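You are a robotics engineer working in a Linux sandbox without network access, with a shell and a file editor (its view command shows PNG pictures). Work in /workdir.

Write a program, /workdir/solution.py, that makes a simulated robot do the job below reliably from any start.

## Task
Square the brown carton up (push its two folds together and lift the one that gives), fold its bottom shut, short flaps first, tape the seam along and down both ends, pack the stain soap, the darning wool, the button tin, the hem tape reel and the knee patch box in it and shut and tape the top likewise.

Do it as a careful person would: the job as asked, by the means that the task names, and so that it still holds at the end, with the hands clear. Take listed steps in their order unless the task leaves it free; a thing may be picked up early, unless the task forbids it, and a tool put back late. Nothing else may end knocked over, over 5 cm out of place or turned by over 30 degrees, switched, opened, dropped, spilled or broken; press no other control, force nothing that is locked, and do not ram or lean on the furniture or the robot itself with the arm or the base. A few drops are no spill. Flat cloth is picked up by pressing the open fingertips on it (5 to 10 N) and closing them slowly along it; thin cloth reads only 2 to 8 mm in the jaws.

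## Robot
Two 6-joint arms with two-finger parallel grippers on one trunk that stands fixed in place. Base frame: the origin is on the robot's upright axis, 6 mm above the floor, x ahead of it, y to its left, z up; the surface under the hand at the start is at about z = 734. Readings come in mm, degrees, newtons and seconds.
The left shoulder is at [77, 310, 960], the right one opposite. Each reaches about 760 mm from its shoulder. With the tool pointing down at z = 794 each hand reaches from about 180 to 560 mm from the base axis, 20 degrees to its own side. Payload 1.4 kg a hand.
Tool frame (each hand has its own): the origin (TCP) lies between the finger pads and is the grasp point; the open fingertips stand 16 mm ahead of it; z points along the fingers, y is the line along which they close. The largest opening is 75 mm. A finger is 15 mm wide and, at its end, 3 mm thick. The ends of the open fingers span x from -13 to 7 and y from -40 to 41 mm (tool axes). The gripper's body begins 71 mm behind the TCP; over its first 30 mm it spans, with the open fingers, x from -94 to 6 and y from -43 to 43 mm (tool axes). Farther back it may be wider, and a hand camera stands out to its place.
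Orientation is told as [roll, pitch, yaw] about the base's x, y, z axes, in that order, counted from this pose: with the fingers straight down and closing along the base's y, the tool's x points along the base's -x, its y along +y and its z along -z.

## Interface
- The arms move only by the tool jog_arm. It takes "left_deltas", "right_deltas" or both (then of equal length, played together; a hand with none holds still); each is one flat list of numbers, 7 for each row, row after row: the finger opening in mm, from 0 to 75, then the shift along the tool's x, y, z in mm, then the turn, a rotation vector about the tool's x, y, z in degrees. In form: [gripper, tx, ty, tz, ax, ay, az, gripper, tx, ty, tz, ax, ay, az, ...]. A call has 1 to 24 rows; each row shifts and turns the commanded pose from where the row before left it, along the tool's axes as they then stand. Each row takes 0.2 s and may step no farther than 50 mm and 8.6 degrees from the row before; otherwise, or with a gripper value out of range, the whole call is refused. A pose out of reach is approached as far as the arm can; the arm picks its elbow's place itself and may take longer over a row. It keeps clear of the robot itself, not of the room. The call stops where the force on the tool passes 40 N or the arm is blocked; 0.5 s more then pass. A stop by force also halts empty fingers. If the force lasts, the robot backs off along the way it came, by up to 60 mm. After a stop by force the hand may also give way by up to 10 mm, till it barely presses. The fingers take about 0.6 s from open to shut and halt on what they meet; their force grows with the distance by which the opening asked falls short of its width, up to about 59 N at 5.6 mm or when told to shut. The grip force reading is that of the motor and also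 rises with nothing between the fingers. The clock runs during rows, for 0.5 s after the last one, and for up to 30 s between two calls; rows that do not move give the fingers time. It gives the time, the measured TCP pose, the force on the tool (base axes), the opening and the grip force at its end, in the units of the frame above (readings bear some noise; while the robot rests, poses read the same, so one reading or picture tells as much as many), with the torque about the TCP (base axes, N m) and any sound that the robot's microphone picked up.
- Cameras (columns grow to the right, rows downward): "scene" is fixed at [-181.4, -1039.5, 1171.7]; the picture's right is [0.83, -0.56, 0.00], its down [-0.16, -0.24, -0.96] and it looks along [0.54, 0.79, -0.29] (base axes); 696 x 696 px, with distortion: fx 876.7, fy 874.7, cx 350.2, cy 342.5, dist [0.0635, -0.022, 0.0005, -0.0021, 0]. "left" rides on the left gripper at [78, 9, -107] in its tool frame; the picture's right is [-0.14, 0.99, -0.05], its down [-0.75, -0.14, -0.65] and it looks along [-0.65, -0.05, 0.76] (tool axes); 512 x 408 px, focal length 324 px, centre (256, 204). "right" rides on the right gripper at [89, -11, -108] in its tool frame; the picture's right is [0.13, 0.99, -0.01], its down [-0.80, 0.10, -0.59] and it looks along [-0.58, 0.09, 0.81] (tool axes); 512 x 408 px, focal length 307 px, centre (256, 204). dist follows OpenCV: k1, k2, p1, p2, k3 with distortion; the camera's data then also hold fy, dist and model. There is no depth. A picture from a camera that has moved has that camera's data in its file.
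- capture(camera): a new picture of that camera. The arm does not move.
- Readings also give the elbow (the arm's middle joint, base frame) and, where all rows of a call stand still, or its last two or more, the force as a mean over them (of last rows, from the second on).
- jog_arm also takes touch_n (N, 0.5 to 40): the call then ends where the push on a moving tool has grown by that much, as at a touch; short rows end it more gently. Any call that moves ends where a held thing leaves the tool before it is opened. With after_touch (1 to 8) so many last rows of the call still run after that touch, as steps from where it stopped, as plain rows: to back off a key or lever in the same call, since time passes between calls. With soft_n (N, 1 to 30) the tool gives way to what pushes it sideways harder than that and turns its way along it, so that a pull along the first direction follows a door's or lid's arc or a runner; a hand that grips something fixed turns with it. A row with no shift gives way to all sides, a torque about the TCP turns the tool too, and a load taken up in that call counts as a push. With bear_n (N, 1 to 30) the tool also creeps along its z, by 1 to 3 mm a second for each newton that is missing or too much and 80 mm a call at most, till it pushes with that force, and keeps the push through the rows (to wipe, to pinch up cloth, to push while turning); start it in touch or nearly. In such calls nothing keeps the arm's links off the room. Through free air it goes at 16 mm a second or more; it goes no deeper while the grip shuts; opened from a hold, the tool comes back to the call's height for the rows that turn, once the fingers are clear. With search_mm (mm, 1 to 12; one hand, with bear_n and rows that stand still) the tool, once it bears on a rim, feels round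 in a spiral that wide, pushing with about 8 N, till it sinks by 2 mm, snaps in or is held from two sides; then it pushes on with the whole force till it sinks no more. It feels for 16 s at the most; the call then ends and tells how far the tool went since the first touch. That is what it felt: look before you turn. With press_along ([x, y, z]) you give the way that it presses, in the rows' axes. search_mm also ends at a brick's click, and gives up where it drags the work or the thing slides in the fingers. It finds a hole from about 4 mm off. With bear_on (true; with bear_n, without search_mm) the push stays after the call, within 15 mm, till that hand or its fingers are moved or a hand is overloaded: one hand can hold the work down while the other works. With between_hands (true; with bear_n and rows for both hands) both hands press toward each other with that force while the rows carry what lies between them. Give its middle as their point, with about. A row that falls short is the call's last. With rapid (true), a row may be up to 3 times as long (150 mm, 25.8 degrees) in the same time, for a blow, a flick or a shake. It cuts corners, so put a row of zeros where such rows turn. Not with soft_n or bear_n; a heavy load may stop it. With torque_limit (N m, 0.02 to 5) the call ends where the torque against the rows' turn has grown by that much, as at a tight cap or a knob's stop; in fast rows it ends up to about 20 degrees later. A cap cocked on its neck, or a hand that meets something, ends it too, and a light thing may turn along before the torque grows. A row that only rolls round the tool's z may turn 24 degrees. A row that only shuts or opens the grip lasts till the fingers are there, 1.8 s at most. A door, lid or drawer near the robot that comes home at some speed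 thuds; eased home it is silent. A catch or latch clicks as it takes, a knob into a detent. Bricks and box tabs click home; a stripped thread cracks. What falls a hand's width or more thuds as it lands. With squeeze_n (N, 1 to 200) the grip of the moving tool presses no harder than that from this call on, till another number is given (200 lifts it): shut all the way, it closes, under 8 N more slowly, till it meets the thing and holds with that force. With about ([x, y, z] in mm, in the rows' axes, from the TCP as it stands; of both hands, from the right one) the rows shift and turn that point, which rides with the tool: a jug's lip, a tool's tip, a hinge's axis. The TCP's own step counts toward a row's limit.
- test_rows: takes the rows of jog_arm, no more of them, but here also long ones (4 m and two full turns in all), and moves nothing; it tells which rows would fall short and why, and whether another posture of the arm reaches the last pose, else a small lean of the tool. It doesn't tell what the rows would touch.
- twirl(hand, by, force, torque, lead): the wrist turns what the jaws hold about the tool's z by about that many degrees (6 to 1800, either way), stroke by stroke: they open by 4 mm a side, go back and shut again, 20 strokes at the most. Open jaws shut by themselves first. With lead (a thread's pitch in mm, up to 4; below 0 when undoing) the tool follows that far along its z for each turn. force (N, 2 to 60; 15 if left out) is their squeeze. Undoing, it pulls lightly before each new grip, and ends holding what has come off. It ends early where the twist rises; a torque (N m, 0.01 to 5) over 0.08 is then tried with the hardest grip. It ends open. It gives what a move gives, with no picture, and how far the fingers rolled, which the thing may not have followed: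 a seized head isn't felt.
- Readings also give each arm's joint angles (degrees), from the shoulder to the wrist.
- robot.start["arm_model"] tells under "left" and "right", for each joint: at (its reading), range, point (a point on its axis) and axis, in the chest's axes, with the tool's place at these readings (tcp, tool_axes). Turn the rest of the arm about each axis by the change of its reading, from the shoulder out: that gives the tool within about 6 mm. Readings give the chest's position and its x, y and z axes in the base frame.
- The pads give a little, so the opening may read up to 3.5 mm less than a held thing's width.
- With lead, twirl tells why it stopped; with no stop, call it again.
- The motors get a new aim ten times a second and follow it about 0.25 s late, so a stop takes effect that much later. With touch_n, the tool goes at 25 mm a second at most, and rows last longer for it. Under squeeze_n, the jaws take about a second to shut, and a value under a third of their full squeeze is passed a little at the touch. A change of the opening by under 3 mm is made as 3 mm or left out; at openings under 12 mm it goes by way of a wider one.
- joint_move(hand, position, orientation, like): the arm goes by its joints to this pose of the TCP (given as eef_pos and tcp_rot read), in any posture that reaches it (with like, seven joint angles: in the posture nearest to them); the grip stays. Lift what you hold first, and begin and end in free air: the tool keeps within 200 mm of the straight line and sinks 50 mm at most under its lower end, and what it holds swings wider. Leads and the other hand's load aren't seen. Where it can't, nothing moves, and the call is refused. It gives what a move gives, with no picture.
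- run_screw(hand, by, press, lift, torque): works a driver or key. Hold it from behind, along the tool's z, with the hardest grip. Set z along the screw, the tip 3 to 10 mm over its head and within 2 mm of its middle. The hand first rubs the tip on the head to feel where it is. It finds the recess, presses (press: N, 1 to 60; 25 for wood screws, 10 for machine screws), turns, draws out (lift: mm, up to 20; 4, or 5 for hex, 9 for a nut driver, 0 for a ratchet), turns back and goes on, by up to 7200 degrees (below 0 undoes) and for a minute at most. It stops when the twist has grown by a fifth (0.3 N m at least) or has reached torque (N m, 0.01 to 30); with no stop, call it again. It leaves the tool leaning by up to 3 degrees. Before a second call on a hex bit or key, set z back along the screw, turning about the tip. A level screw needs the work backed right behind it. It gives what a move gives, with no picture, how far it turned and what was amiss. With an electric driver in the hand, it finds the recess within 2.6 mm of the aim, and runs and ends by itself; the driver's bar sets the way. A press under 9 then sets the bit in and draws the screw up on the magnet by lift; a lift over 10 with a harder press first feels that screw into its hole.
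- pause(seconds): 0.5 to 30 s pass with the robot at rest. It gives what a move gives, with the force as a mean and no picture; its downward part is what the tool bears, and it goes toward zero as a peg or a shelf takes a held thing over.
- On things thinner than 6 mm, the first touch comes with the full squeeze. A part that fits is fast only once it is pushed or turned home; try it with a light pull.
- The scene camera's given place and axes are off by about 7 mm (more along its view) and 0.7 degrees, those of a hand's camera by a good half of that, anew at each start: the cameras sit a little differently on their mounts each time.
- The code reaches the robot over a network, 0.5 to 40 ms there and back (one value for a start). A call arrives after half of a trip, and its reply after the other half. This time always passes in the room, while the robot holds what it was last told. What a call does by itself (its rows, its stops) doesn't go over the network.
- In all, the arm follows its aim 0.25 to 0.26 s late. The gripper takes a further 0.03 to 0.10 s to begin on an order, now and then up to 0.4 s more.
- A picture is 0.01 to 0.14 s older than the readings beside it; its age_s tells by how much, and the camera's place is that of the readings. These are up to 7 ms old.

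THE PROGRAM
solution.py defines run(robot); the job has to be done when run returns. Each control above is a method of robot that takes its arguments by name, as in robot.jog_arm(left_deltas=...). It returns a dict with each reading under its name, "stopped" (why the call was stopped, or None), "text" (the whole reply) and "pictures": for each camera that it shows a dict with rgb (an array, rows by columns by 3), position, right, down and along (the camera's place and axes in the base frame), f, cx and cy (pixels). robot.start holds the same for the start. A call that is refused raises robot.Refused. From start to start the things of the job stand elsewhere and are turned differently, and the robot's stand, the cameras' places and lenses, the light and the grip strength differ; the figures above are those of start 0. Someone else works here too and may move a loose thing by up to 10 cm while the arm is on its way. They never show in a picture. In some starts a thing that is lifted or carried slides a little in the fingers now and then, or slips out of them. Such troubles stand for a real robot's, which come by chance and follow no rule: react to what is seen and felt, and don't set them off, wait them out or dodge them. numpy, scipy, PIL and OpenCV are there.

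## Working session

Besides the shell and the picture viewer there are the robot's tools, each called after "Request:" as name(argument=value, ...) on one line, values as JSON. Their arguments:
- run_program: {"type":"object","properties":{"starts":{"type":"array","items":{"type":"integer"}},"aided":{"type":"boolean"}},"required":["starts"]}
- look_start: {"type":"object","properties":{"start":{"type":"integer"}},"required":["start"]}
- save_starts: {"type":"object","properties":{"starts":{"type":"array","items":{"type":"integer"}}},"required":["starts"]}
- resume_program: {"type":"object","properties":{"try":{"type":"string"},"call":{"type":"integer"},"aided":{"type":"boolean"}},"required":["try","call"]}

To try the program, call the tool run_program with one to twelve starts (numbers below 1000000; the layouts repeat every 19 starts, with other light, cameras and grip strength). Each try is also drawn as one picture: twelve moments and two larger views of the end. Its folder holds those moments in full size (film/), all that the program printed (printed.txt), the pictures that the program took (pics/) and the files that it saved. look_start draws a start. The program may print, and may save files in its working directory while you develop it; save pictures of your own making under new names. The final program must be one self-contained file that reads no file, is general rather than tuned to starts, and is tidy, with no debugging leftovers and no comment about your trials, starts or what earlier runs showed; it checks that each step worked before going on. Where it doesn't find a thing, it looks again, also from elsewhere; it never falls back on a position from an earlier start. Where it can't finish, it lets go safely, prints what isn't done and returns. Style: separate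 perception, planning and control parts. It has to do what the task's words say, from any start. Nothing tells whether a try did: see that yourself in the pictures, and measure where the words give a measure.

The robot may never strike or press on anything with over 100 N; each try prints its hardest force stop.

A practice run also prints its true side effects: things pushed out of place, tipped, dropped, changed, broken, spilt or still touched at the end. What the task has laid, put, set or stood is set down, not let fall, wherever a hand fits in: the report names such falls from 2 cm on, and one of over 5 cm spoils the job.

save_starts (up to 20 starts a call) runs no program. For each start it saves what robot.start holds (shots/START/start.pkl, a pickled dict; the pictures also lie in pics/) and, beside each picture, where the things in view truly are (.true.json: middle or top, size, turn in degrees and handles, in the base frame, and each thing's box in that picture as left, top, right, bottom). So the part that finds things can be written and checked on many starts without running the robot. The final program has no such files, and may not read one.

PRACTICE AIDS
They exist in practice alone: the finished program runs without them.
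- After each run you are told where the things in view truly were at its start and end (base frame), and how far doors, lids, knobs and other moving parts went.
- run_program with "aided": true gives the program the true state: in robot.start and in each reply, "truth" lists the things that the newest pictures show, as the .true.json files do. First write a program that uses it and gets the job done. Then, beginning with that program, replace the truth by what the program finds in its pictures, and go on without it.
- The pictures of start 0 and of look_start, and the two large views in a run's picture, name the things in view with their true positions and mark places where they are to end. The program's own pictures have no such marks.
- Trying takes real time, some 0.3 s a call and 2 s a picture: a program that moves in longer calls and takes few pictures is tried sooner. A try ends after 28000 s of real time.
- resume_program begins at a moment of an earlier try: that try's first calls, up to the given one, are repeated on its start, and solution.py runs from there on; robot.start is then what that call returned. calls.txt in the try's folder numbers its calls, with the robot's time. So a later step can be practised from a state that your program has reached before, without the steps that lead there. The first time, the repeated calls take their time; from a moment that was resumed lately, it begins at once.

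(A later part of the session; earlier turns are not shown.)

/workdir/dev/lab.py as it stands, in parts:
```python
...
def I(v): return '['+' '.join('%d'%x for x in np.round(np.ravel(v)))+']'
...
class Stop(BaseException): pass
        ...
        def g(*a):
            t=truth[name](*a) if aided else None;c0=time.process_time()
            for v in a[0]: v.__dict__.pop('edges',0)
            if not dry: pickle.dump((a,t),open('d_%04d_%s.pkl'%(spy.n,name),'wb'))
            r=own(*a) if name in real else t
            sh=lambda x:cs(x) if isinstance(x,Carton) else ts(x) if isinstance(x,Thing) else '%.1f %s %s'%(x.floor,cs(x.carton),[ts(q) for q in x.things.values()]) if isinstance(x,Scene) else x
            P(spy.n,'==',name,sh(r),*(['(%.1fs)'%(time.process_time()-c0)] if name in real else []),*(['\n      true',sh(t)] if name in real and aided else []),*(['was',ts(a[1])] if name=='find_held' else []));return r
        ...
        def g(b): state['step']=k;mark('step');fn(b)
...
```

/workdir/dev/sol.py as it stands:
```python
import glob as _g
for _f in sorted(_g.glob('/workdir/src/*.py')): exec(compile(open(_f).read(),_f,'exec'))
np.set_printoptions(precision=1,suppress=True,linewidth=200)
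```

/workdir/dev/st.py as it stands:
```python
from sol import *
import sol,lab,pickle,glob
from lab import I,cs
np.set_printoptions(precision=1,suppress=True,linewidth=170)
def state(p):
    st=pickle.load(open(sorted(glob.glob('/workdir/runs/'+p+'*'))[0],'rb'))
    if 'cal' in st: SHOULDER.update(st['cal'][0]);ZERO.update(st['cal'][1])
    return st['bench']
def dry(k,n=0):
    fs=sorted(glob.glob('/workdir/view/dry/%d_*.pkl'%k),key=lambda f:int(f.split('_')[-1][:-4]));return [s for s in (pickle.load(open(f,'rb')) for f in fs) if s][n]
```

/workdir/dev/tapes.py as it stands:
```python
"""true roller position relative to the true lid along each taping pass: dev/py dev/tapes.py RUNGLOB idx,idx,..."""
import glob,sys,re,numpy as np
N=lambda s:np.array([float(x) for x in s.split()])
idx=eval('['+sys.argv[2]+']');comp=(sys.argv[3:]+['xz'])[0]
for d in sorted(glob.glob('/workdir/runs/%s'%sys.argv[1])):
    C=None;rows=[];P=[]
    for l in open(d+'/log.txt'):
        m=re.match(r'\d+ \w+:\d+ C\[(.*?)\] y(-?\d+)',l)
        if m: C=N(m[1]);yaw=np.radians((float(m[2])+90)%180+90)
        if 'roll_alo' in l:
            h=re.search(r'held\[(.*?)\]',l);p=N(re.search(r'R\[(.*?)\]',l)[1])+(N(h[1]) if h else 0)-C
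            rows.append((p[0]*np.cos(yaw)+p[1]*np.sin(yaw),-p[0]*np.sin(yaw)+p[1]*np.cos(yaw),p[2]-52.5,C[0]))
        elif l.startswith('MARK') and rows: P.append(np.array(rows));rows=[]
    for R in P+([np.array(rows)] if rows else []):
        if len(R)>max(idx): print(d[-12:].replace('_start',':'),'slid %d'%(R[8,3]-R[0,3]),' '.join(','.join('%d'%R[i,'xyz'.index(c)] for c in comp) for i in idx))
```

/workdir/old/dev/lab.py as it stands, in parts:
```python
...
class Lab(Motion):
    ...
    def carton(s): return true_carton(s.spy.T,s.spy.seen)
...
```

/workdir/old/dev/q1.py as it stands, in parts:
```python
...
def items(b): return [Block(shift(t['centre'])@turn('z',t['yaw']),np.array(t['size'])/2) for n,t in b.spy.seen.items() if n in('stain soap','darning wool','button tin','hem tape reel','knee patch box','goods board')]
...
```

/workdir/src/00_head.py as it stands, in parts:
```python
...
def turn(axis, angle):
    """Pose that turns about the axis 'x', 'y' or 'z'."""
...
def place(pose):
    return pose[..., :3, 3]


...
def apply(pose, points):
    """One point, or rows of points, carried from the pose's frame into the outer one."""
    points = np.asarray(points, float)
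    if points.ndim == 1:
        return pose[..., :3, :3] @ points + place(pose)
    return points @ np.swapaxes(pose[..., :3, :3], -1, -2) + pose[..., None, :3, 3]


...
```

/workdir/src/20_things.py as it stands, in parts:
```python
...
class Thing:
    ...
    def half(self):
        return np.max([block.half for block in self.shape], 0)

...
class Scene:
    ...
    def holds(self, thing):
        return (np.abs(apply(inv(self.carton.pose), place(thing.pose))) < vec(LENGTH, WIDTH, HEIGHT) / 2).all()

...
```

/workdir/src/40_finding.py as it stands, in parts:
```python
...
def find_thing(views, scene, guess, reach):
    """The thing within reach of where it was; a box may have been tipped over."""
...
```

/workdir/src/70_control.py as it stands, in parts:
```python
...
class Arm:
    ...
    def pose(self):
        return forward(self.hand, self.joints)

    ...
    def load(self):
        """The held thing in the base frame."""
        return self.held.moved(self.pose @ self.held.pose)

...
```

Request:
run_program(starts=[134,135,136,137,138,139,140,141], aided=true)

```text
start 134: the program ran to its end; ended at 1882 s after 890 calls; force stops 0; side effects: none; picture: runs/081_start134/film.png
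truly, at the start (base frame, mm): stain soap middle [466.0, 32.0, 756.0], turned -96.0 degrees; brown carton inside top [409.0, -153.0, 814.0], turned -117.0 degrees; darning wool middle [561.0, 55.0, 762.0], turned 8.0 degrees; button tin middle [335.0, 49.0, 755.0], turned 97.0 degrees; hem tape reel middle [454.0, 135.0, 756.0], turned -34.0 degrees; knee patch box middle [373.0, 132.0, 753.0], turned -39.0 degrees; brown carton front bottom flap middle [370.0, -133.0, 738.0], turned to 0.0 degrees (shut 90.0, open 0.0); brown carton back bottom flap middle [302.0, -267.0, 747.0], turned to 0.0 degrees (shut 90.0, open 0.0); brown carton left bottom flap middle [389.0, -104.0, 744.0], turned to 0.0 degrees (shut 90.0, open 0.0); brown carton back wall middle [381.0, -307.0, 747.0], turned to 178.0 degrees (shut 90.0, open 0.0); brown carton right bottom flap middle [290.0, -300.0, 740.0], turned to -0.0 degrees (shut 90.0, open 0.0); brown carton left wall middle [465.0, -142.0, 744.0], turned to 2.0 degrees (shut 90.0, open 0.0); brown carton right wall middle [365.0, -339.0, 740.0], turned to 2.0 degrees (shut 90.0, open 0.0); brown carton front top flap middle [528.0, -214.0, 738.0], turned to 0.0 degrees (shut 90.0, open 0.0); brown carton back top flap middle [460.0, -348.0, 747.0], turned to 0.0 degrees (shut 90.0, open 0.0); brown carton left top flap middle [541.0, -181.0, 744.0], turned to 0.0 degrees (shut 90.0, open 0.0)
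truly, at the end (base frame, mm): brown carton middle [478.0, -103.0, 788.0], turned -1.0 degrees; brown carton left top flap middle [406.0, -177.0, 835.0], turned to 90.1 degrees (shut 90.0, open 0.0); brown carton back top flap middle [482.0, -218.0, 839.0], turned to 90.3 degrees (shut 90.0, open 0.0); brown carton left wall middle [368.0, -178.0, 788.0], turned to 87.4 degrees (shut 90.0, open 0.0); brown carton back wall middle [482.0, -256.0, 788.0], turned to 92.6 degrees (shut 90.0, open 0.0); red tape gun middle [397.0, -593.0, 765.0], turned 0.0 degrees; brown carton front top flap middle [477.0, -141.0, 839.0], turned to 90.3 degrees (shut 90.0, open 0.0); brown carton back bottom flap middle [482.0, -218.0, 738.0], turned to 90.0 degrees (shut 90.0, open 0.0)
truly, parts that move: brown carton front bottom flap turns from 90 (shut) to 0 (open) degrees: 0 at the start, -4.6 to 90.4 on the way, 90 at the end; brown carton back bottom flap turns from 90 (shut) to 0 (open) degrees: 0 at the start, -14.9 to 90.3 on the way, 90 at the end; brown carton left bottom flap turns from 90 (shut) to 0 (open) degrees: 0 at the start, -1.5 to 153.1 on the way, 89.7 at the end; brown carton back wall turns from 90 (shut) to 0 (open) degrees: 178 at the start, 45 to 178 on the way, 92.6 at the end; brown carton right bottom flap turns from 90 (shut) to 0 (open) degrees: -0 at the start, -0 to 151.6 on the way, 89.7 at the end; brown carton left wall turns from 90 (shut) to 0 (open) degrees: 2 at the start, 2 to 135 on the way, 87.4 at the end; brown carton right wall turns from 90 (shut) to 0 (open) degrees: 2 at the start, 2 to 135 on the way, 87.4 at the end; brown carton front top flap turns from 90 (shut) to 0 (open) degrees: 0 at the start, -0.8 to 90.4 on the way, 90.3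 at the end
888 The carton is packed and sealed.

start 135: the program ran to its end; ended at 1798 s after 846 calls; force stops 0; side effects: none; picture: runs/081_start135/film.png
truly, at the start (base frame, mm): stain soap middle [464.0, 35.0, 765.0], turned -59.0 degrees; brown carton inside top [449.0, -172.0, 824.0], turned -104.0 degrees; darning wool middle [369.0, 96.0, 771.0], turned -112.0 degrees; button tin middle [374.0, 11.0, 765.0], turned 32.0 degrees; hem tape reel middle [453.0, 136.0, 765.0], turned 9.0 degrees; knee patch box middle [564.0, 79.0, 762.0], turned -171.0 degrees; brown carton front bottom flap middle [406.0, -162.0, 747.0], turned to 0.0 degrees (shut 90.0, open 0.0); brown carton back bottom flap middle [370.0, -307.0, 756.0], turned to 0.0 degrees (shut 90.0, open 0.0); brown carton left bottom flap middle [418.0, -128.0, 754.0], turned to 0.0 degrees (shut 90.0, open 0.0); brown carton right bottom flap middle [366.0, -342.0, 750.0], turned to -0.0 degrees (shut 90.0, open 0.0); brown carton back wall middle [457.0, -328.0, 756.0], turned to 178.0 degrees (shut 90.0, open 0.0); brown carton left wall middle [500.0, -148.0, 754.0], turned to 2.0 degrees (shut 90.0, open 0.0); brown carton right wall middle [448.0, -362.0, 750.0], turned to 2.0 degrees (shut 90.0, open 0.0); brown carton front top flap middle [578.0, -203.0, 747.0], turned to 0.0 degrees (shut 90.0, open 0.0); brown carton left top flap middle [583.0, -168.0, 754.0], turned to 0.0 degrees (shut 90.0, open 0.0); brown carton back top flap middle [543.0, -349.0, 756.0], turned to 0.0 degrees (shut 90.0, open 0.0)
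truly, at the end (base frame, mm): brown carton middle [477.0, -96.0, 798.0], turned 0.0 degrees; brown carton left top flap middle [406.0, -172.0, 844.0], turned to 90.3 degrees (shut 90.0, open 0.0); brown carton back top flap middle [481.0, -211.0, 848.0], turned to 90.3 degrees (shut 90.0, open 0.0); brown carton left wall middle [367.0, -173.0, 798.0], turned to 88.7 degrees (shut 90.0, open 0.0); brown carton back wall middle [481.0, -249.0, 798.0], turned to 91.3 degrees (shut 90.0, open 0.0); red tape gun middle [423.0, -590.0, 774.0], turned -1.0 degrees; brown carton front top flap middle [477.0, -134.0, 848.0], turned to 90.3 degrees (shut 90.0, open 0.0); brown carton back bottom flap middle [481.0, -211.0, 747.0], turned to 90.0 degrees (shut 90.0, open 0.0); goods board middle [472.0, 76.0, 748.0], turned -75.0 degrees
truly, parts that move: brown carton front bottom flap turns from 90 (shut) to 0 (open) degrees: 0 at the start, -4.2 to 90.4 on the way, 90 at the end; brown carton back bottom flap turns from 90 (shut) to 0 (open) degrees: 0 at the start, -18.4 to 90.4 on the way, 90 at the end; brown carton left bottom flap turns from 90 (shut) to 0 (open) degrees: 0 at the start, -0.1 to 152 on the way, 89.7 at the end; brown carton right bottom flap turns from 90 (shut) to 0 (open) degrees: -0 at the start, -0 to 150.1 on the way, 89.7 at the end; brown carton back wall turns from 90 (shut) to 0 (open) degrees: 178 at the start, 45 to 178 on the way, 91.3 at the end; brown carton left wall turns from 90 (shut) to 0 (open) degrees: 2 at the start, 2 to 135 on the way, 88.7 at the end; brown carton right wall turns from 90 (shut) to 0 (open) degrees: 2 at the start, 2 to 135 on the way, 88.7 at the end; brown carton front top flap turns from 90 (shut) to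 0 (open) degrees: 0 at the start, -1.2 to 90.4 on the way, 90.3 at the end
844 The carton is packed and sealed.

start 136: the program ran to its end; ended at 1847 s after 871 calls; force stops 1, the hardest at 40 N; side effects: none; picture: runs/081_start136/film.png
truly, at the start (base frame, mm): stain soap middle [578.0, 30.0, 762.0], turned 43.0 degrees; brown carton inside top [375.0, -216.0, 820.0], turned -99.0 degrees; darning wool middle [480.0, -8.0, 768.0], turned 47.0 degrees; button tin middle [387.0, -15.0, 761.0], turned -169.0 degrees; hem tape reel middle [507.0, 75.0, 762.0], turned 131.0 degrees; knee patch box middle [390.0, 68.0, 759.0], turned -131.0 degrees; brown carton left bottom flap middle [341.0, -175.0, 750.0], turned to 0.0 degrees (shut 90.0, open 0.0); brown carton front bottom flap middle [332.0, -209.0, 744.0], turned to 0.0 degrees (shut 90.0, open 0.0); brown carton left wall middle [425.0, -188.0, 750.0], turned to 2.0 degrees (shut 90.0, open 0.0); brown carton back bottom flap middle [307.0, -356.0, 753.0], turned to 0.0 degrees (shut 90.0, open 0.0); brown carton right bottom flap middle [305.0, -392.0, 746.0], turned to -0.0 degrees (shut 90.0, open 0.0); brown carton back wall middle [395.0, -371.0, 753.0], turned to 178.0 degrees (shut 90.0, open 0.0); brown carton left top flap middle [509.0, -202.0, 750.0], turned to 0.0 degrees (shut 90.0, open 0.0); brown carton front top flap middle [507.0, -237.0, 744.0], turned to 0.0 degrees (shut 90.0, open 0.0); brown carton right wall middle [389.0, -406.0, 746.0], turned to 2.0 degrees (shut 90.0, open 0.0); brown carton back top flap middle [483.0, -385.0, 753.0], turned to 0.0 degrees (shut 90.0, open 0.0)
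truly, at the end (base frame, mm): brown carton middle [485.0, -112.0, 794.0], turned -1.0 degrees; brown carton left top flap middle [414.0, -186.0, 841.0], turned to 90.1 degrees (shut 90.0, open 0.0); brown carton back top flap middle [490.0, -227.0, 845.0], turned to 90.3 degrees (shut 90.0, open 0.0); brown carton left wall middle [376.0, -187.0, 794.0], turned to 87.4 degrees (shut 90.0, open 0.0); brown carton back wall middle [489.0, -265.0, 794.0], turned to 92.6 degrees (shut 90.0, open 0.0); red tape gun middle [355.0, -619.0, 771.0], turned -2.0 degrees; brown carton front top flap middle [485.0, -150.0, 845.0], turned to 90.3 degrees (shut 90.0, open 0.0); brown carton back bottom flap middle [490.0, -227.0, 744.0], turned to 90.0 degrees (shut 90.0, open 0.0)
truly, parts that move: brown carton left bottom flap turns from 90 (shut) to 0 (open) degrees: 0 at the start, -2.9 to 151.8 on the way, 89.7 at the end; brown carton front bottom flap turns from 90 (shut) to 0 (open) degrees: 0 at the start, -4.1 to 90.4 on the way, 90 at the end; brown carton left wall turns from 90 (shut) to 0 (open) degrees: 2 at the start, 2 to 135 on the way, 87.4 at the end; brown carton back bottom flap turns from 90 (shut) to 0 (open) degrees: 0 at the start, -17.9 to 90.3 on the way, 90 at the end; brown carton right bottom flap turns from 90 (shut) to 0 (open) degrees: -0 at the start, -0 to 151.3 on the way, 89.7 at the end; brown carton back wall turns from 90 (shut) to 0 (open) degrees: 178 at the start, 45 to 178 on the way, 92.6 at the end; brown carton left top flap turns from 90 (shut) to 0 (open) degrees: 0 at the start, 0 to 148.6 on the way, 90.1 at the end; brown carton front top flap turns from 90 (shut) to 0 (open) degrees: 0 at the start, -1.2 to 90.3 on the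 way, 90.3 at the end
111 Setback: a move was cut short (stopped in row 4 (left hand): the force on the tool passed its limit at 40 N (the readings are from after the stop); the commanded pose is now the measured one).
868 The carton is packed and sealed.

start 137: the program ran to its end; ended at 1870 s after 883 calls; force stops 0; side effects: none; picture: runs/081_start137/film.png
truly, at the start (base frame, mm): brown carton middle [520.0, -47.0, 750.0], turned -99.0 degrees; stain soap middle [547.0, 156.0, 769.0], turned -47.0 degrees; brown carton inside top [476.0, -40.0, 827.0], turned -99.0 degrees; darning wool middle [445.0, 144.0, 775.0], turned 94.0 degrees; button tin middle [357.0, 157.0, 768.0], turned 121.0 degrees; hem tape reel middle [463.0, 224.0, 769.0], turned -5.0 degrees; knee patch box middle [381.0, 236.0, 766.0], turned -175.0 degrees; brown carton back bottom flap middle [409.0, -181.0, 760.0], turned to 0.0 degrees (shut 90.0, open 0.0); goods board middle [451.0, 185.0, 752.0], turned -96.0 degrees; brown carton right bottom flap middle [407.0, -216.0, 753.0], turned to -0.0 degrees (shut 90.0, open 0.0); brown carton front bottom flap middle [433.0, -33.0, 750.0], turned to 0.0 degrees (shut 90.0, open 0.0); brown carton left bottom flap middle [442.0, 1.0, 757.0], turned to 0.0 degrees (shut 90.0, open 0.0); brown carton back wall middle [496.0, -195.0, 760.0], turned to 178.0 degrees (shut 90.0, open 0.0); brown carton right wall middle [491.0, -230.0, 753.0], turned to 2.0 degrees (shut 90.0, open 0.0); brown carton left wall middle [526.0, -12.0, 757.0], turned to 2.0 degrees (shut 90.0, open 0.0); brown carton back top flap middle [584.0, -209.0, 760.0], turned to 0.0 degrees (shut 90.0, open 0.0)
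truly, at the end (base frame, mm): brown carton middle [473.0, -113.0, 801.0], turned -2.0 degrees; brown carton left top flap middle [399.0, -187.0, 848.0], turned to 90.5 degrees (shut 90.0, open 0.0); brown carton back top flap middle [473.0, -229.0, 852.0], turned to 90.3 degrees (shut 90.0, open 0.0); brown carton left wall middle [361.0, -186.0, 801.0], turned to 88.3 degrees (shut 90.0, open 0.0); brown carton back wall middle [472.0, -267.0, 801.0], turned to 91.7 degrees (shut 90.0, open 0.0); goods board middle [451.0, 185.0, 752.0], turned -96.0 degrees; brown carton front top flap middle [472.0, -151.0, 852.0], turned to 90.3 degrees (shut 90.0, open 0.0); brown carton right top flap middle [546.0, -193.0, 848.0], turned to 90.1 degrees (shut 90.0, open 0.0); brown carton back bottom flap middle [473.0, -229.0, 750.0], turned to 90.0 degrees (shut 90.0, open 0.0); red tape gun middle [548.0, -474.0, 778.0], turned 32.0 degrees
truly, parts that move: brown carton back bottom flap turns from 90 (shut) to 0 (open) degrees: 0 at the start, -10.7 to 90.4 on the way, 90 at the end; brown carton right bottom flap turns from 90 (shut) to 0 (open) degrees: -0 at the start, -0.4 to 151.2 on the way, 89.7 at the end; brown carton front bottom flap turns from 90 (shut) to 0 (open) degrees: 0 at the start, -4.2 to 90.4 on the way, 90 at the end; brown carton left bottom flap turns from 90 (shut) to 0 (open) degrees: 0 at the start, 0 to 152.9 on the way, 89.7 at the end; brown carton back wall turns from 90 (shut) to 0 (open) degrees: 178 at the start, 45 to 178 on the way, 91.7 at the end; brown carton right wall turns from 90 (shut) to 0 (open) degrees: 2 at the start, 2 to 135 on the way, 88.3 at the end; brown carton left wall turns from 90 (shut) to 0 (open) degrees: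 2 at the start, 2 to 135 on the way, 88.3 at the end; brown carton back top flap turns from 90 (shut) to 0 (open) degrees: 0 at the start, -2.8 to 90.4 on the way, 90.3 at the end
881 The carton is packed and sealed.

start 138: the program ran to its end; ended at 1887 s after 888 calls; force stops 0; side effects: none; picture: runs/081_start138/film.png
truly, at the start (base frame, mm): brown carton middle [468.0, -118.0, 736.0], turned -97.0 degrees; stain soap middle [377.0, 186.0, 754.0], turned 97.0 degrees; brown carton inside top [424.0, -112.0, 812.0], turned -97.0 degrees; darning wool middle [451.0, 122.0, 760.0], turned -119.0 degrees; button tin middle [349.0, 96.0, 753.0], turned 165.0 degrees; hem tape reel middle [455.0, 202.0, 754.0], turned -130.0 degrees; knee patch box middle [558.0, 150.0, 751.0], turned 85.0 degrees; brown carton front bottom flap middle [380.0, -107.0, 736.0], turned to 0.0 degrees (shut 90.0, open 0.0); brown carton left bottom flap middle [389.0, -72.0, 742.0], turned to 0.0 degrees (shut 90.0, open 0.0); brown carton back bottom flap middle [361.0, -255.0, 745.0], turned to 0.0 degrees (shut 90.0, open 0.0); brown carton left wall middle [473.0, -83.0, 742.0], turned to 2.0 degrees (shut 90.0, open 0.0); brown carton back wall middle [449.0, -267.0, 745.0], turned to 178.0 degrees (shut 90.0, open 0.0); goods board middle [458.0, 139.0, 737.0], turned -90.0 degrees; brown carton left top flap middle [557.0, -94.0, 742.0], turned to 0.0 degrees (shut 90.0, open 0.0); brown carton front top flap middle [556.0, -130.0, 736.0], turned to 0.0 degrees (shut 90.0, open 0.0); brown carton back top flap middle [537.0, -278.0, 745.0], turned to 0.0 degrees (shut 90.0, open 0.0)
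truly, at the end (base frame, mm): brown carton middle [486.0, -112.0, 786.0], turned -2.0 degrees; brown carton left top flap middle [414.0, -185.0, 832.0], turned to 91.5 degrees (shut 90.0, open 0.0); brown carton back top flap middle [489.0, -227.0, 837.0], turned to 90.3 degrees (shut 90.0, open 0.0); brown carton left wall middle [375.0, -186.0, 786.0], turned to 87.4 degrees (shut 90.0, open 0.0); brown carton back wall middle [488.0, -265.0, 786.0], turned to 92.6 degrees (shut 90.0, open 0.0); red tape gun middle [485.0, -505.0, 763.0], turned 9.0 degrees; brown carton front top flap middle [485.0, -150.0, 837.0], turned to 90.3 degrees (shut 90.0, open 0.0); goods board middle [458.0, 139.0, 737.0], turned -90.0 degrees; brown carton right top flap middle [561.0, -192.0, 833.0], turned to 90.2 degrees (shut 90.0, open 0.0)
truly, parts that move: brown carton front bottom flap turns from 90 (shut) to 0 (open) degrees: 0 at the start, -3.9 to 90.4 on the way, 90 at the end; brown carton left bottom flap turns from 90 (shut) to 0 (open) degrees: 0 at the start, 0 to 153.2 on the way, 89.7 at the end; brown carton back bottom flap turns from 90 (shut) to 0 (open) degrees: 0 at the start, -10.1 to 90.4 on the way, 90 at the end; brown carton left wall turns from 90 (shut) to 0 (open) degrees: 2 at the start, 2 to 135 on the way, 87.4 at the end; brown carton back wall turns from 90 (shut) to 0 (open) degrees: 178 at the start, 45 to 178 on the way, 92.6 at the end; brown carton left top flap turns from 90 (shut) to 0 (open) degrees: 0 at the start, 0 to 152.4 on the way, 91.5 at the end; brown carton front top flap turns from 90 (shut) to 0 (open) degrees: 0 at the start, -1.2 to 90.4 on the way, 90.3 at the end; brown carton back top flap turns from 90 (shut) to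 0 (open) degrees: 0 at the start, -3.4 to 90.4 on the way, 90.3 at the end
886 The carton is packed and sealed.

start 139: the program ran to its end; ended at 1836 s after 875 calls; force stops 0; side effects: none; picture: runs/081_start139/film.png
truly, at the start (base frame, mm): brown carton middle [488.0, -57.0, 737.0], turned -84.0 degrees; stain soap middle [485.0, 163.0, 755.0], turned 95.0 degrees; brown carton inside top [443.0, -62.0, 814.0], turned -84.0 degrees; darning wool middle [353.0, 201.0, 761.0], turned 70.0 degrees; button tin middle [368.0, 126.0, 755.0], turned 10.0 degrees; hem tape reel middle [458.0, 237.0, 755.0], turned -122.0 degrees; knee patch box middle [535.0, 250.0, 752.0], turned -31.0 degrees; goods board middle [459.0, 196.0, 738.0], turned -65.0 degrees; brown carton left bottom flap middle [400.0, -31.0, 744.0], turned to 0.0 degrees (shut 90.0, open 0.0); brown carton front bottom flap middle [399.0, -67.0, 737.0], turned to 0.0 degrees (shut 90.0, open 0.0); brown carton back bottom flap middle [415.0, -216.0, 746.0], turned to 0.0 degrees (shut 90.0, open 0.0); brown carton left wall middle [484.0, -23.0, 744.0], turned to 2.0 degrees (shut 90.0, open 0.0); brown carton right bottom flap middle [422.0, -250.0, 740.0], turned to -0.0 degrees (shut 90.0, open 0.0); brown carton back wall middle [503.0, -207.0, 746.0], turned to 178.0 degrees (shut 90.0, open 0.0); brown carton left top flap middle [568.0, -14.0, 744.0], turned to 0.0 degrees (shut 90.0, open 0.0); brown carton right wall middle [507.0, -242.0, 740.0], turned to 2.0 degrees (shut 90.0, open 0.0)
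truly, at the end (base frame, mm): brown carton middle [483.0, -96.0, 788.0], turned 1.0 degrees; brown carton left top flap middle [414.0, -173.0, 834.0], turned to 90.5 degrees (shut 90.0, open 0.0); brown carton back top flap middle [492.0, -211.0, 838.0], turned to 90.3 degrees (shut 90.0, open 0.0); brown carton left wall middle [376.0, -175.0, 788.0], turned to 87.6 degrees (shut 90.0, open 0.0); brown carton back wall middle [493.0, -249.0, 788.0], turned to 92.4 degrees (shut 90.0, open 0.0); brown carton front top flap middle [484.0, -134.0, 838.0], turned to 90.3 degrees (shut 90.0, open 0.0); goods board middle [459.0, 197.0, 738.0], turned -65.0 degrees; brown carton right top flap middle [562.0, -172.0, 834.0], turned to 90.2 degrees (shut 90.0, open 0.0); brown carton back bottom flap middle [492.0, -211.0, 737.0], turned to 90.0 degrees (shut 90.0, open 0.0); red tape gun middle [568.0, -441.0, 764.0], turned 9.0 degrees
truly, parts that move: brown carton left bottom flap turns from 90 (shut) to 0 (open) degrees: 0 at the start, 0 to 152.1 on the way, 89.7 at the end; brown carton front bottom flap turns from 90 (shut) to 0 (open) degrees: 0 at the start, -2.1 to 90.4 on the way, 90 at the end; brown carton back bottom flap turns from 90 (shut) to 0 (open) degrees: 0 at the start, -11.1 to 90.4 on the way, 90 at the end; brown carton left wall turns from 90 (shut) to 0 (open) degrees: 2 at the start, 2 to 135 on the way, 87.6 at the end; brown carton right bottom flap turns from 90 (shut) to 0 (open) degrees: -0 at the start, -0 to 149.9 on the way, 89.7 at the end; brown carton back wall turns from 90 (shut) to 0 (open) degrees: 178 at the start, 45 to 178 on the way, 92.4 at the end; brown carton left top flap turns from 90 (shut) to 0 (open) degrees: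 0 at the start, 0 to 151.6 on the way, 90.5 at the end; brown carton right wall turns from 90 (shut) to 0 (open) degrees: 2 at the start, 2 to 135 on the way, 87.6 at the end
873 The carton is packed and sealed.

start 140: the program ran to its end; ended at 2001 s after 939 calls; force stops 0; side effects: none; picture: runs/081_start140/film.png
truly, at the start (base frame, mm): brown carton middle [497.0, -123.0, 749.0], turned -88.0 degrees; stain soap middle [374.0, 167.0, 767.0], turned 13.0 degrees; brown carton inside top [452.0, -125.0, 826.0], turned -88.0 degrees; darning wool middle [472.0, 114.0, 773.0], turned 96.0 degrees; button tin middle [396.0, 86.0, 767.0], turned 166.0 degrees; hem tape reel middle [459.0, 180.0, 767.0], turned -138.0 degrees; knee patch box middle [573.0, 154.0, 764.0], turned 73.0 degrees; brown carton left bottom flap middle [411.0, -91.0, 756.0], turned to 0.0 degrees (shut 90.0, open 0.0); brown carton front bottom flap middle [408.0, -126.0, 749.0], turned to 0.0 degrees (shut 90.0, open 0.0); brown carton left wall middle [495.0, -88.0, 756.0], turned to 2.0 degrees (shut 90.0, open 0.0); brown carton back bottom flap middle [413.0, -276.0, 758.0], turned to 0.0 degrees (shut 90.0, open 0.0); brown carton right bottom flap middle [418.0, -311.0, 752.0], turned to -0.0 degrees (shut 90.0, open 0.0); brown carton back wall middle [502.0, -273.0, 758.0], turned to 178.0 degrees (shut 90.0, open 0.0); brown carton left top flap middle [580.0, -85.0, 756.0], turned to 0.0 degrees (shut 90.0, open 0.0); brown carton front top flap middle [585.0, -120.0, 749.0], turned to 0.0 degrees (shut 90.0, open 0.0); brown carton right wall middle [503.0, -308.0, 752.0], turned to 2.0 degrees (shut 90.0, open 0.0)
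truly, at the end (base frame, mm): brown carton middle [460.0, -87.0, 800.0], turned 2.0 degrees; brown carton left top flap middle [393.0, -165.0, 846.0], turned to 90.3 degrees (shut 90.0, open 0.0); brown carton back top flap middle [471.0, -202.0, 850.0], turned to 90.3 degrees (shut 90.0, open 0.0); brown carton left wall middle [354.0, -168.0, 800.0], turned to 87.5 degrees (shut 90.0, open 0.0); brown carton back wall middle [472.0, -240.0, 800.0], turned to 92.5 degrees (shut 90.0, open 0.0); brown carton front top flap middle [462.0, -125.0, 850.0], turned to 90.3 degrees (shut 90.0, open 0.0); goods board middle [474.0, 135.0, 750.0], turned -74.0 degrees; red tape gun middle [510.0, -525.0, 776.0], turned -19.0 degrees; brown carton back bottom flap middle [471.0, -202.0, 749.0], turned to 90.0 degrees (shut 90.0, open 0.0)
truly, parts that move: brown carton left bottom flap turns from 90 (shut) to 0 (open) degrees: 0 at the start, -0.8 to 154.1 on the way, 89.7 at the end; brown carton front bottom flap turns from 90 (shut) to 0 (open) degrees: 0 at the start, -3.8 to 90.4 on the way, 90 at the end; brown carton left wall turns from 90 (shut) to 0 (open) degrees: 2 at the start, 2 to 135 on the way, 87.5 at the end; brown carton back bottom flap turns from 90 (shut) to 0 (open) degrees: 0 at the start, -10.5 to 90.4 on the way, 90 at the end; brown carton right bottom flap turns from 90 (shut) to 0 (open) degrees: -0 at the start, -0 to 151.1 on the way, 89.7 at the end; brown carton back wall turns from 90 (shut) to 0 (open) degrees: 178 at the start, 45 to 178 on the way, 92.5 at the end; brown carton left top flap turns from 90 (shut) to 0 (open) degrees: 0 at the start, 0 to 151.5 on the way, 90.3 at the end; brown carton front top flap turns from 90 (shut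) to 0 (open) degrees: 0 at the start, -3 to 90.4 on the way, 90.3 at the end
540 Setback: the fingers missed the button tin.
657 Setback: a move was cut short (stopped in row 8 (left hand): the held thing left the tool; the commanded pose is now the measured one).
937 The carton is packed and sealed.

start 141: the program ran to its end; ended at 1870 s after 902 calls; force stops 0; side effects: none; picture: runs/081_start141/film.png
truly, at the start (base frame, mm): brown carton middle [526.0, -53.0, 740.0], turned -95.0 degrees; stain soap middle [537.0, 215.0, 758.0], turned 165.0 degrees; brown carton inside top [482.0, -49.0, 817.0], turned -95.0 degrees; darning wool middle [366.0, 217.0, 764.0], turned 38.0 degrees; button tin middle [345.0, 134.0, 758.0], turned 156.0 degrees; hem tape reel middle [439.0, 232.0, 758.0], turned -178.0 degrees; knee patch box middle [473.0, 146.0, 755.0], turned 3.0 degrees; goods board middle [450.0, 188.0, 741.0], turned -80.0 degrees; brown carton front bottom flap middle [438.0, -44.0, 740.0], turned to 0.0 degrees (shut 90.0, open 0.0); brown carton left bottom flap middle [445.0, -10.0, 746.0], turned to 0.0 degrees (shut 90.0, open 0.0); brown carton back bottom flap middle [424.0, -194.0, 749.0], turned to 0.0 degrees (shut 90.0, open 0.0); brown carton right bottom flap middle [424.0, -229.0, 742.0], turned to -0.0 degrees (shut 90.0, open 0.0); brown carton left wall middle [529.0, -18.0, 746.0], turned to 2.0 degrees (shut 90.0, open 0.0); brown carton back wall middle [512.0, -202.0, 749.0], turned to 178.0 degrees (shut 90.0, open 0.0); brown carton right wall middle [509.0, -237.0, 742.0], turned to 2.0 degrees (shut 90.0, open 0.0); brown carton left top flap middle [614.0, -26.0, 746.0], turned to 0.0 degrees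 (shut 90.0, open 0.0)
truly, at the end (base frame, mm): brown carton middle [481.0, -101.0, 790.0], turned 1.0 degrees; brown carton left top flap middle [411.0, -177.0, 837.0], turned to 90.0 degrees (shut 90.0, open 0.0); brown carton back top flap middle [489.0, -216.0, 841.0], turned to 90.3 degrees (shut 90.0, open 0.0); brown carton left wall middle [373.0, -179.0, 790.0], turned to 87.5 degrees (shut 90.0, open 0.0); brown carton back wall middle [489.0, -254.0, 790.0], turned to 92.5 degrees (shut 90.0, open 0.0); goods board middle [450.0, 188.0, 741.0], turned -80.0 degrees; brown carton front top flap middle [481.0, -139.0, 841.0], turned to 90.3 degrees (shut 90.0, open 0.0); brown carton back bottom flap middle [489.0, -216.0, 740.0], turned to 90.0 degrees (shut 90.0, open 0.0)
truly, parts that move: brown carton front bottom flap turns from 90 (shut) to 0 (open) degrees: 0 at the start, -4.2 to 90.4 on the way, 90 at the end; brown carton left bottom flap turns from 90 (shut) to 0 (open) degrees: 0 at the start, 0 to 151 on the way, 89.7 at the end; brown carton back bottom flap turns from 90 (shut) to 0 (open) degrees: 0 at the start, -10.2 to 90.3 on the way, 90 at the end; brown carton right bottom flap turns from 90 (shut) to 0 (open) degrees: -0 at the start, -0 to 150 on the way, 89.7 at the end; brown carton left wall turns from 90 (shut) to 0 (open) degrees: 2 at the start, 2 to 135 on the way, 87.5 at the end; brown carton back wall turns from 90 (shut) to 0 (open) degrees: 178 at the start, 45 to 178 on the way, 92.5 at the end; brown carton right wall turns from 90 (shut) to 0 (open) degrees: 2 at the start, 2 to 135 on the way, 87.5 at the end; brown carton left top flap turns from 90 (shut) to 0 (open) degrees: 0 at the start, 0 to 149.1 on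 the way, 90 at the end
501 Setback: the fingers missed the darning wool.
900 The carton is packed and sealed.
```

```bash
cd /workdir; cp -r src old/src_ctx15a; dev/py dev/tapes.py '081*' 2,3,9,10 2>&1 | cut -c1-200; cat dev/legs.py | head -30; ls dev
```

```text
081:134 slid 0 -126,-45 -123,-35 -84,20 -79,11
081:134 slid 0 -124,-51 -122,-25 -87,18 -79,12
081:135 slid 0 -126,-46 -125,-38 -83,21 -78,10
081:135 slid 0 -126,-49 -123,-30 -87,19 -80,11
081:136 slid 0 -130,-55 -128,-47 -90,13 -88,12
081:136 slid 0 -126,-55 -123,-31 -85,20 -77,11
081:137 slid 0 -128,-50 -125,-40 -84,18 -82,11
081:137 slid 0 -127,-54 -124,-32 -84,19 -78,11
081:138 slid 0 -127,-45 -125,-34 -81,19 -73,12
081:138 slid -1 -125,-51 -123,-27 -82,18 -77,11
081:139 slid 0 -124,-49 -121,-36 -89,15 -86,10
081:139 slid -1 -125,-51 -123,-36 -88,14 -86,10
081:140 slid 0 -126,-43 -123,-34 -80,18 -78,10
081:140 slid 0 -124,-46 -123,-33 -82,18 -77,11
081:141 slid 0 -127,-46 -125,-35 -87,20 -82,11
081:141 slid -1 -127,-48 -124,-32 -85,21 -77,11
# rectified near end walls just after taping and after the turn-over: dev/py dev/legs.py RUN
from st import *
import sys,re
rows=[]
for d in sorted(glob.glob('/workdir/runs/%s_*'%sys.argv[1])):
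    state(sorted(glob.glob(d+'/s_*.pkl'))[-1].split('runs/')[1]);row=[]
    for f in sorted(glob.glob(d+'/d_*find_carton.pkl')):
        (v,sc,g),t=pickle.load(open(f,'rb'))
        if g[0].shut:
            c=find_carton(v,sc,g)
            if not c: continue
            k=min(SHORT,key=lambda k:c.wall(k)[0,3]);x,z=np.meshgrid(np.arange(-45,45,.5),np.arange(52.5,-50,-.5));w=v[1]
            p=apply(inv(w.pose)@c.wall(k),vec(x,2,z));uv=np.float32(p[...,:2]/p[...,2:]*w.focal+w.centre)
            im=cv2.remap(w.rgb,uv[...,0],uv[...,1],cv2.INTER_LINEAR);im=np.uint8(np.clip(im*150./np.median(im[...,0]),0,255));im[::20,:12]=255;row.append(im)
    row=(row+[np.zeros((205,180,3),np.uint8)]*3)[:3];rows.append(np.vstack(row))
cv2.imwrite('/workdir/view/a.png',np.hstack(rows)[...,::-1])
__pycache__
build
cal7.npy
dryall
ed.py
farlook.py
g
g1.py
g2.py
g3.py
guns.py
h1.py
k1.py
k2.py
k3.py
k4.py
lab.py
last
legs.py
montage.py
ov.py
p1.py
p2.py
p3.py
p4.py
p5.py
p6.py
p7.py
p8.py
p9.py
packsim.py
pics.py
pp.py
py
seg
sol.py
st.py
states
sum
t1.py
tapes.py
to1.py
unused.py
use
x1.py
x2.py
x3.py
x4.py
x5.py
x6.py
x7.py
```

```bash
cd /workdir && dev/g 081 136 100 114 | cut -c1-190; echo; dev/g 081 140 526 548 | cut -c1-170; echo; dev/g 081 141 488 508 | cut -c1-170
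```

```text
101 == stillre C[411 -295 766] y-100 t89 sq20 u[0 0 0 0] 
      true C[411 -294 771] y-100 t90 sq20 u[1 0 -1 0]
102 push:62 C[411 -294 769] y-100 t90 sq18 u[1 0 -1 0] L[435 -106 746] m[5 -4 -9] F[4 -3 -7] g0 R[377 -456 793] m[2 3 2] F[0 0 0] g45
103 push:70 C[414 -289 767] y-100 t90 sq17 u[1 0 -1 0] L[435 -107 747] m[5 -4 -1] F[2 -3 -4] g0 R[384 -425 793] m[1 5 3] F[1 3 -2] g45
104 push:77 C[416 -287 775] y-99 t90 sq23 u[1 0 -1 0] L[436 -106 747] m[4 -4 -1] F[1 -7 -5] g0 R[387 -419 808] m[-1 4 2] F[1 6 0] g46
105 push:77 C[417 -282 785] y-99 t90 sq32 u[1 0 -1 0] L[435 -107 747] m[5 -4 -1] F[1 -10 -5] g0 R[388 -409 826] m[0 3 0] F[2 9 -1] g46
106 push:77 C[419 -266 805] y-99 t90 sq52 u[1 0 -1 0] L[435 -107 747] m[5 -4 -1] F[1 -8 -5] g0 R[394 -375 865] m[-1 -2 -5] F[1 6 -3] g46
107 push:77 C[422 -252 814] y-99 t90 sq65 u[1 0 -1 0] L[436 -106 748] m[3 -11 11] F[-1 -7 -1] g0 R[399 -347 883] m[-2 -5 -7] F[1 5 -6] g46
108 push:77 C[438 -243 818] y-94 t89 sq72 u[1 0 -1 0] L[436 -104 745] m[20 -27 14] F[7 -13 -7] g0 R[427 -333 888] m[10 -11 -1] F[1 3 -5] g46
  # 109 ['stopped in row 4 (left hand): the force on the tool passed its limit at 40 N (the readings are from after the stop); the commanded pose is now the mea
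111 push:77 C[453 -251 820] y-92 t90 sq78 u[1 0 -1 0] L[448 -118 746] m[0 0 0] F[0 0 0] g0 R[444 -335 893] m[0 0 0] F[0 0 -1] g46
!! Setback: a move was cut short (stopped in row 4 (left hand): the force on the tool passed its limit at 40 N (the readings are from after the stop); the comma
112 back_off:69 C[438 -231 829] y-88 t84 sq64 u[1 0 -1 0] L[416 -80 776] m[5 -21 22] F[-1 -1 3] g0
113 back_off:69 C[441 -255 779] y-84 t90 sq26 u[1 0 -1 0] R[442 -370 943] m[-1 2 1] F[0 0 0] g45
114 go:48 C[441 -255 779] y-85 t90 sq26 u[1 0 -1 0] R[353 -362 1021] m[1 1 0] F[0 0 0] g75

526 lay_down:47 C[421 -204 800] y96 u[1 -1 0 -1] R[397 -195 972] m[-1 0 -1] F[0 0 -1] g58
527 go:48 R[359 -223 922] m[1 0 0] F[0 0 0] g75
528 == find_thing [392 -201 770] y-85 
      true [395 -199 773] y-84
MARK 528 button tin
529 go:48 L[341 108 915] m[3 -1 0] F[0 0 1] g74
530 == find_thing [391 87 763] y18 
      true [396 86 767] y17
531 park:51 L[311 325 1072] m[3 -2 -2] F[1 0 -1] g74
533 go:48 C[421 -203 800] y96 u[1 -1 0 -1] R[398 88 836] m[1 2 -1] F[0 0 1] g75
534 == stillre [394 88 761] y18 
      true [396 86 767] y18
535 take:14 R[396 87 795] m[3 3 0] F[0 0 1] g75
536 take:15 R[399 90 798] m[0 0 -3] F[0 0 0] g75
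537 take:16 R[402 94 769] m[-3 -4 -8] F[1 1 -1] g75
538 take:17 R[400 91 761] m[-1 -2 -1] F[1 0 -1] g75
539 take:20 R[399 91 761] m[-1 -1 0] F[-1 -1 1] g35
540 take:22 R[399 91 761] m[-1 -1 0] F[-1 -1 1] g75
!! Setback: the fingers missed the button tin.
541 back_off:69 R[373 82 818] m[-1 -1 -5] F[0 0 0] g75
543 go:48 C[421 -204 800] y96 u[1 -1 0 -1] R[295 -301 1004] m[-2 2 -2] F[0 1 1] g75
544 go:48 L[299 35 1036] m[2 -1 0] F[0 0 0] g74
546 == find_carton C[417 -205 795] y96 u[0 -1 0 -2] 
      true C[421 -204 800] y96 u[1 -1 0 -1]
547 go:48 L[340 104 920] m[1 1 -1] F[0 0 0] g74
548 == find_thing [466 113 763] y18 
      true [473 112 767] y18

488 lay_down:46 L[369 4 752] m[2 2 -1] F[1 1 0] g68
489 lay_down:47 L[371 3 828] m[0 2 0] F[0 0 -1] g68
MARK 489 darning wool
490 go:48 C[428 -199 790] y95 u[0 0 0 1] L[341 26 900] m[1 -1 2] F[0 0 0] g74
491 == find_thing [366 0 754] y13 
      true [368 2 758] y13
492 park:51 C[429 -198 790] y95 u[0 0 0 1] L[318 322 1069] m[2 0 -1] F[1 0 -1] g74
494 go:48 C[428 -199 791] y95 u[0 0 0 1] R[365 -2 823] m[4 3 4] F[1 0 1] g73
495 == stillre [366 3 749] y13 
      true [368 2 758] y13
496 take:14 R[367 3 786] m[1 0 1] F[0 0 -1] g73
497 take:15 R[367 3 785] m[1 0 2] F[0 0 -1] g73
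498 take:16 R[367 3 755] m[1 0 -3] F[0 0 -1] g73
499 take:17 R[366 4 754] m[2 -1 -2] F[0 0 -2] g73
500 take:20 R[365 3 753] m[3 0 -1] F[0 0 -1] g29
501 take:22 R[362 7 753] m[6 -4 -1] F[1 -1 0] g75
!! Setback: the fingers missed the darning wool.
502 back_off:69 R[371 6 812] m[2 -4 0] F[0 -1 1] g75
504 go:48 C[429 -198 790] y95 u[0 0 0 1] R[286 -287 986] m[0 0 1] F[0 0 1] g75
505 go:48 L[335 32 1032] m[-1 0 -1] F[0 0 -1] g74
507 == find_carton C[426 -198 786] y95 u[3 -1 0 1] 
      true C[429 -198 790] y95 u[0 0 0 1]
508 go:48 C[428 -199 790] y95 u[0 0 0 1] L[344 22 900] m[0 2 1] F[0 0 0] g74
```

```bash
cd /workdir && cat > dev/packed.py <<'EOF'
"""packed.py RUN: the last look into the carton of each start, and the goods' true places in the carton's frame"""
from st import *
import sys
ims=[]
for d in sorted(glob.glob('/workdir/runs/%s_*'%sys.argv[1])):
    o={};im=None
    for f in sorted(glob.glob(d+'/d_*find_thing.pkl')):
        (v,sc,g,r),t=pickle.load(open(f,'rb'))
        if sc.holds(g):
            im=v[0].rgb[::-1,::-1];c=sc.carton.pose@turn('z',180*(sc.carton.pose[0,1]<0))
            if t: o[g.name.split()[-1]]=I(apply(inv(c),place(t.pose)-(4,0,4))+(0,0,HEIGHT/2-6-t.half[2]))
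    print(d[-3:],*(k+v for k,v in o.items()))
    if im is not None: ims.append(cv2.resize(np.uint8(255*(im/255)**.7),(400,319)))
ims+=[0*ims[0]]*(-len(ims)%4)
cv2.imwrite('/workdir/view/b.png',np.vstack([np.hstack(ims[i:i+4]) for i in range(0,len(ims),4)])[...,::-1])
EOF
dev/py dev/packed.py 081; dev/py dev/legs.py 081
```

```text
134 soap[-6 31 -4] wool[-5 -27 -2] tin[70 13 -1] reel[-4 -31 38] box[-3 30 24]
135 soap[-2 34 -1] wool[-11 -25 -3] tin[70 18 -2] reel[-7 -30 37] box[-8 31 27]
136 soap[-10 30 -4] wool[-7 -29 -4] tin[64 12 -2] reel[-5 -35 35] box[-6 29 23]
137 soap[0 27 -3] wool[-12 -25 -2] tin[65 14 -1] reel[-7 -33 37] box[-11 30 25]
138 soap[-4 28 -2] wool[-7 -24 -3] tin[71 20 -1] reel[-1 -28 36] box[-6 32 26]
139 soap[-12 32 -3] wool[-4 -27 -1] tin[66 16 -2] reel[-10 -32 39] box[-6 29 25]
140 soap[-6 28 -3] wool[-7 -31 -3] tin[69 15 -2] reel[-6 -31 37] box[-6 30 25]
141 soap[-2 32 -1] wool[-11 -19 -2] tin[67 18 0] reel[-3 -25 38] box[-9 31 27]Traceback (most recent call last):
  File "/workdir/dev/legs.py", line 8, in <module>
    (v,sc,g),t=pickle.load(open(f,'rb'))
    ^^^^^^^^
ValueError: too many values to unpack (expected 3)
```

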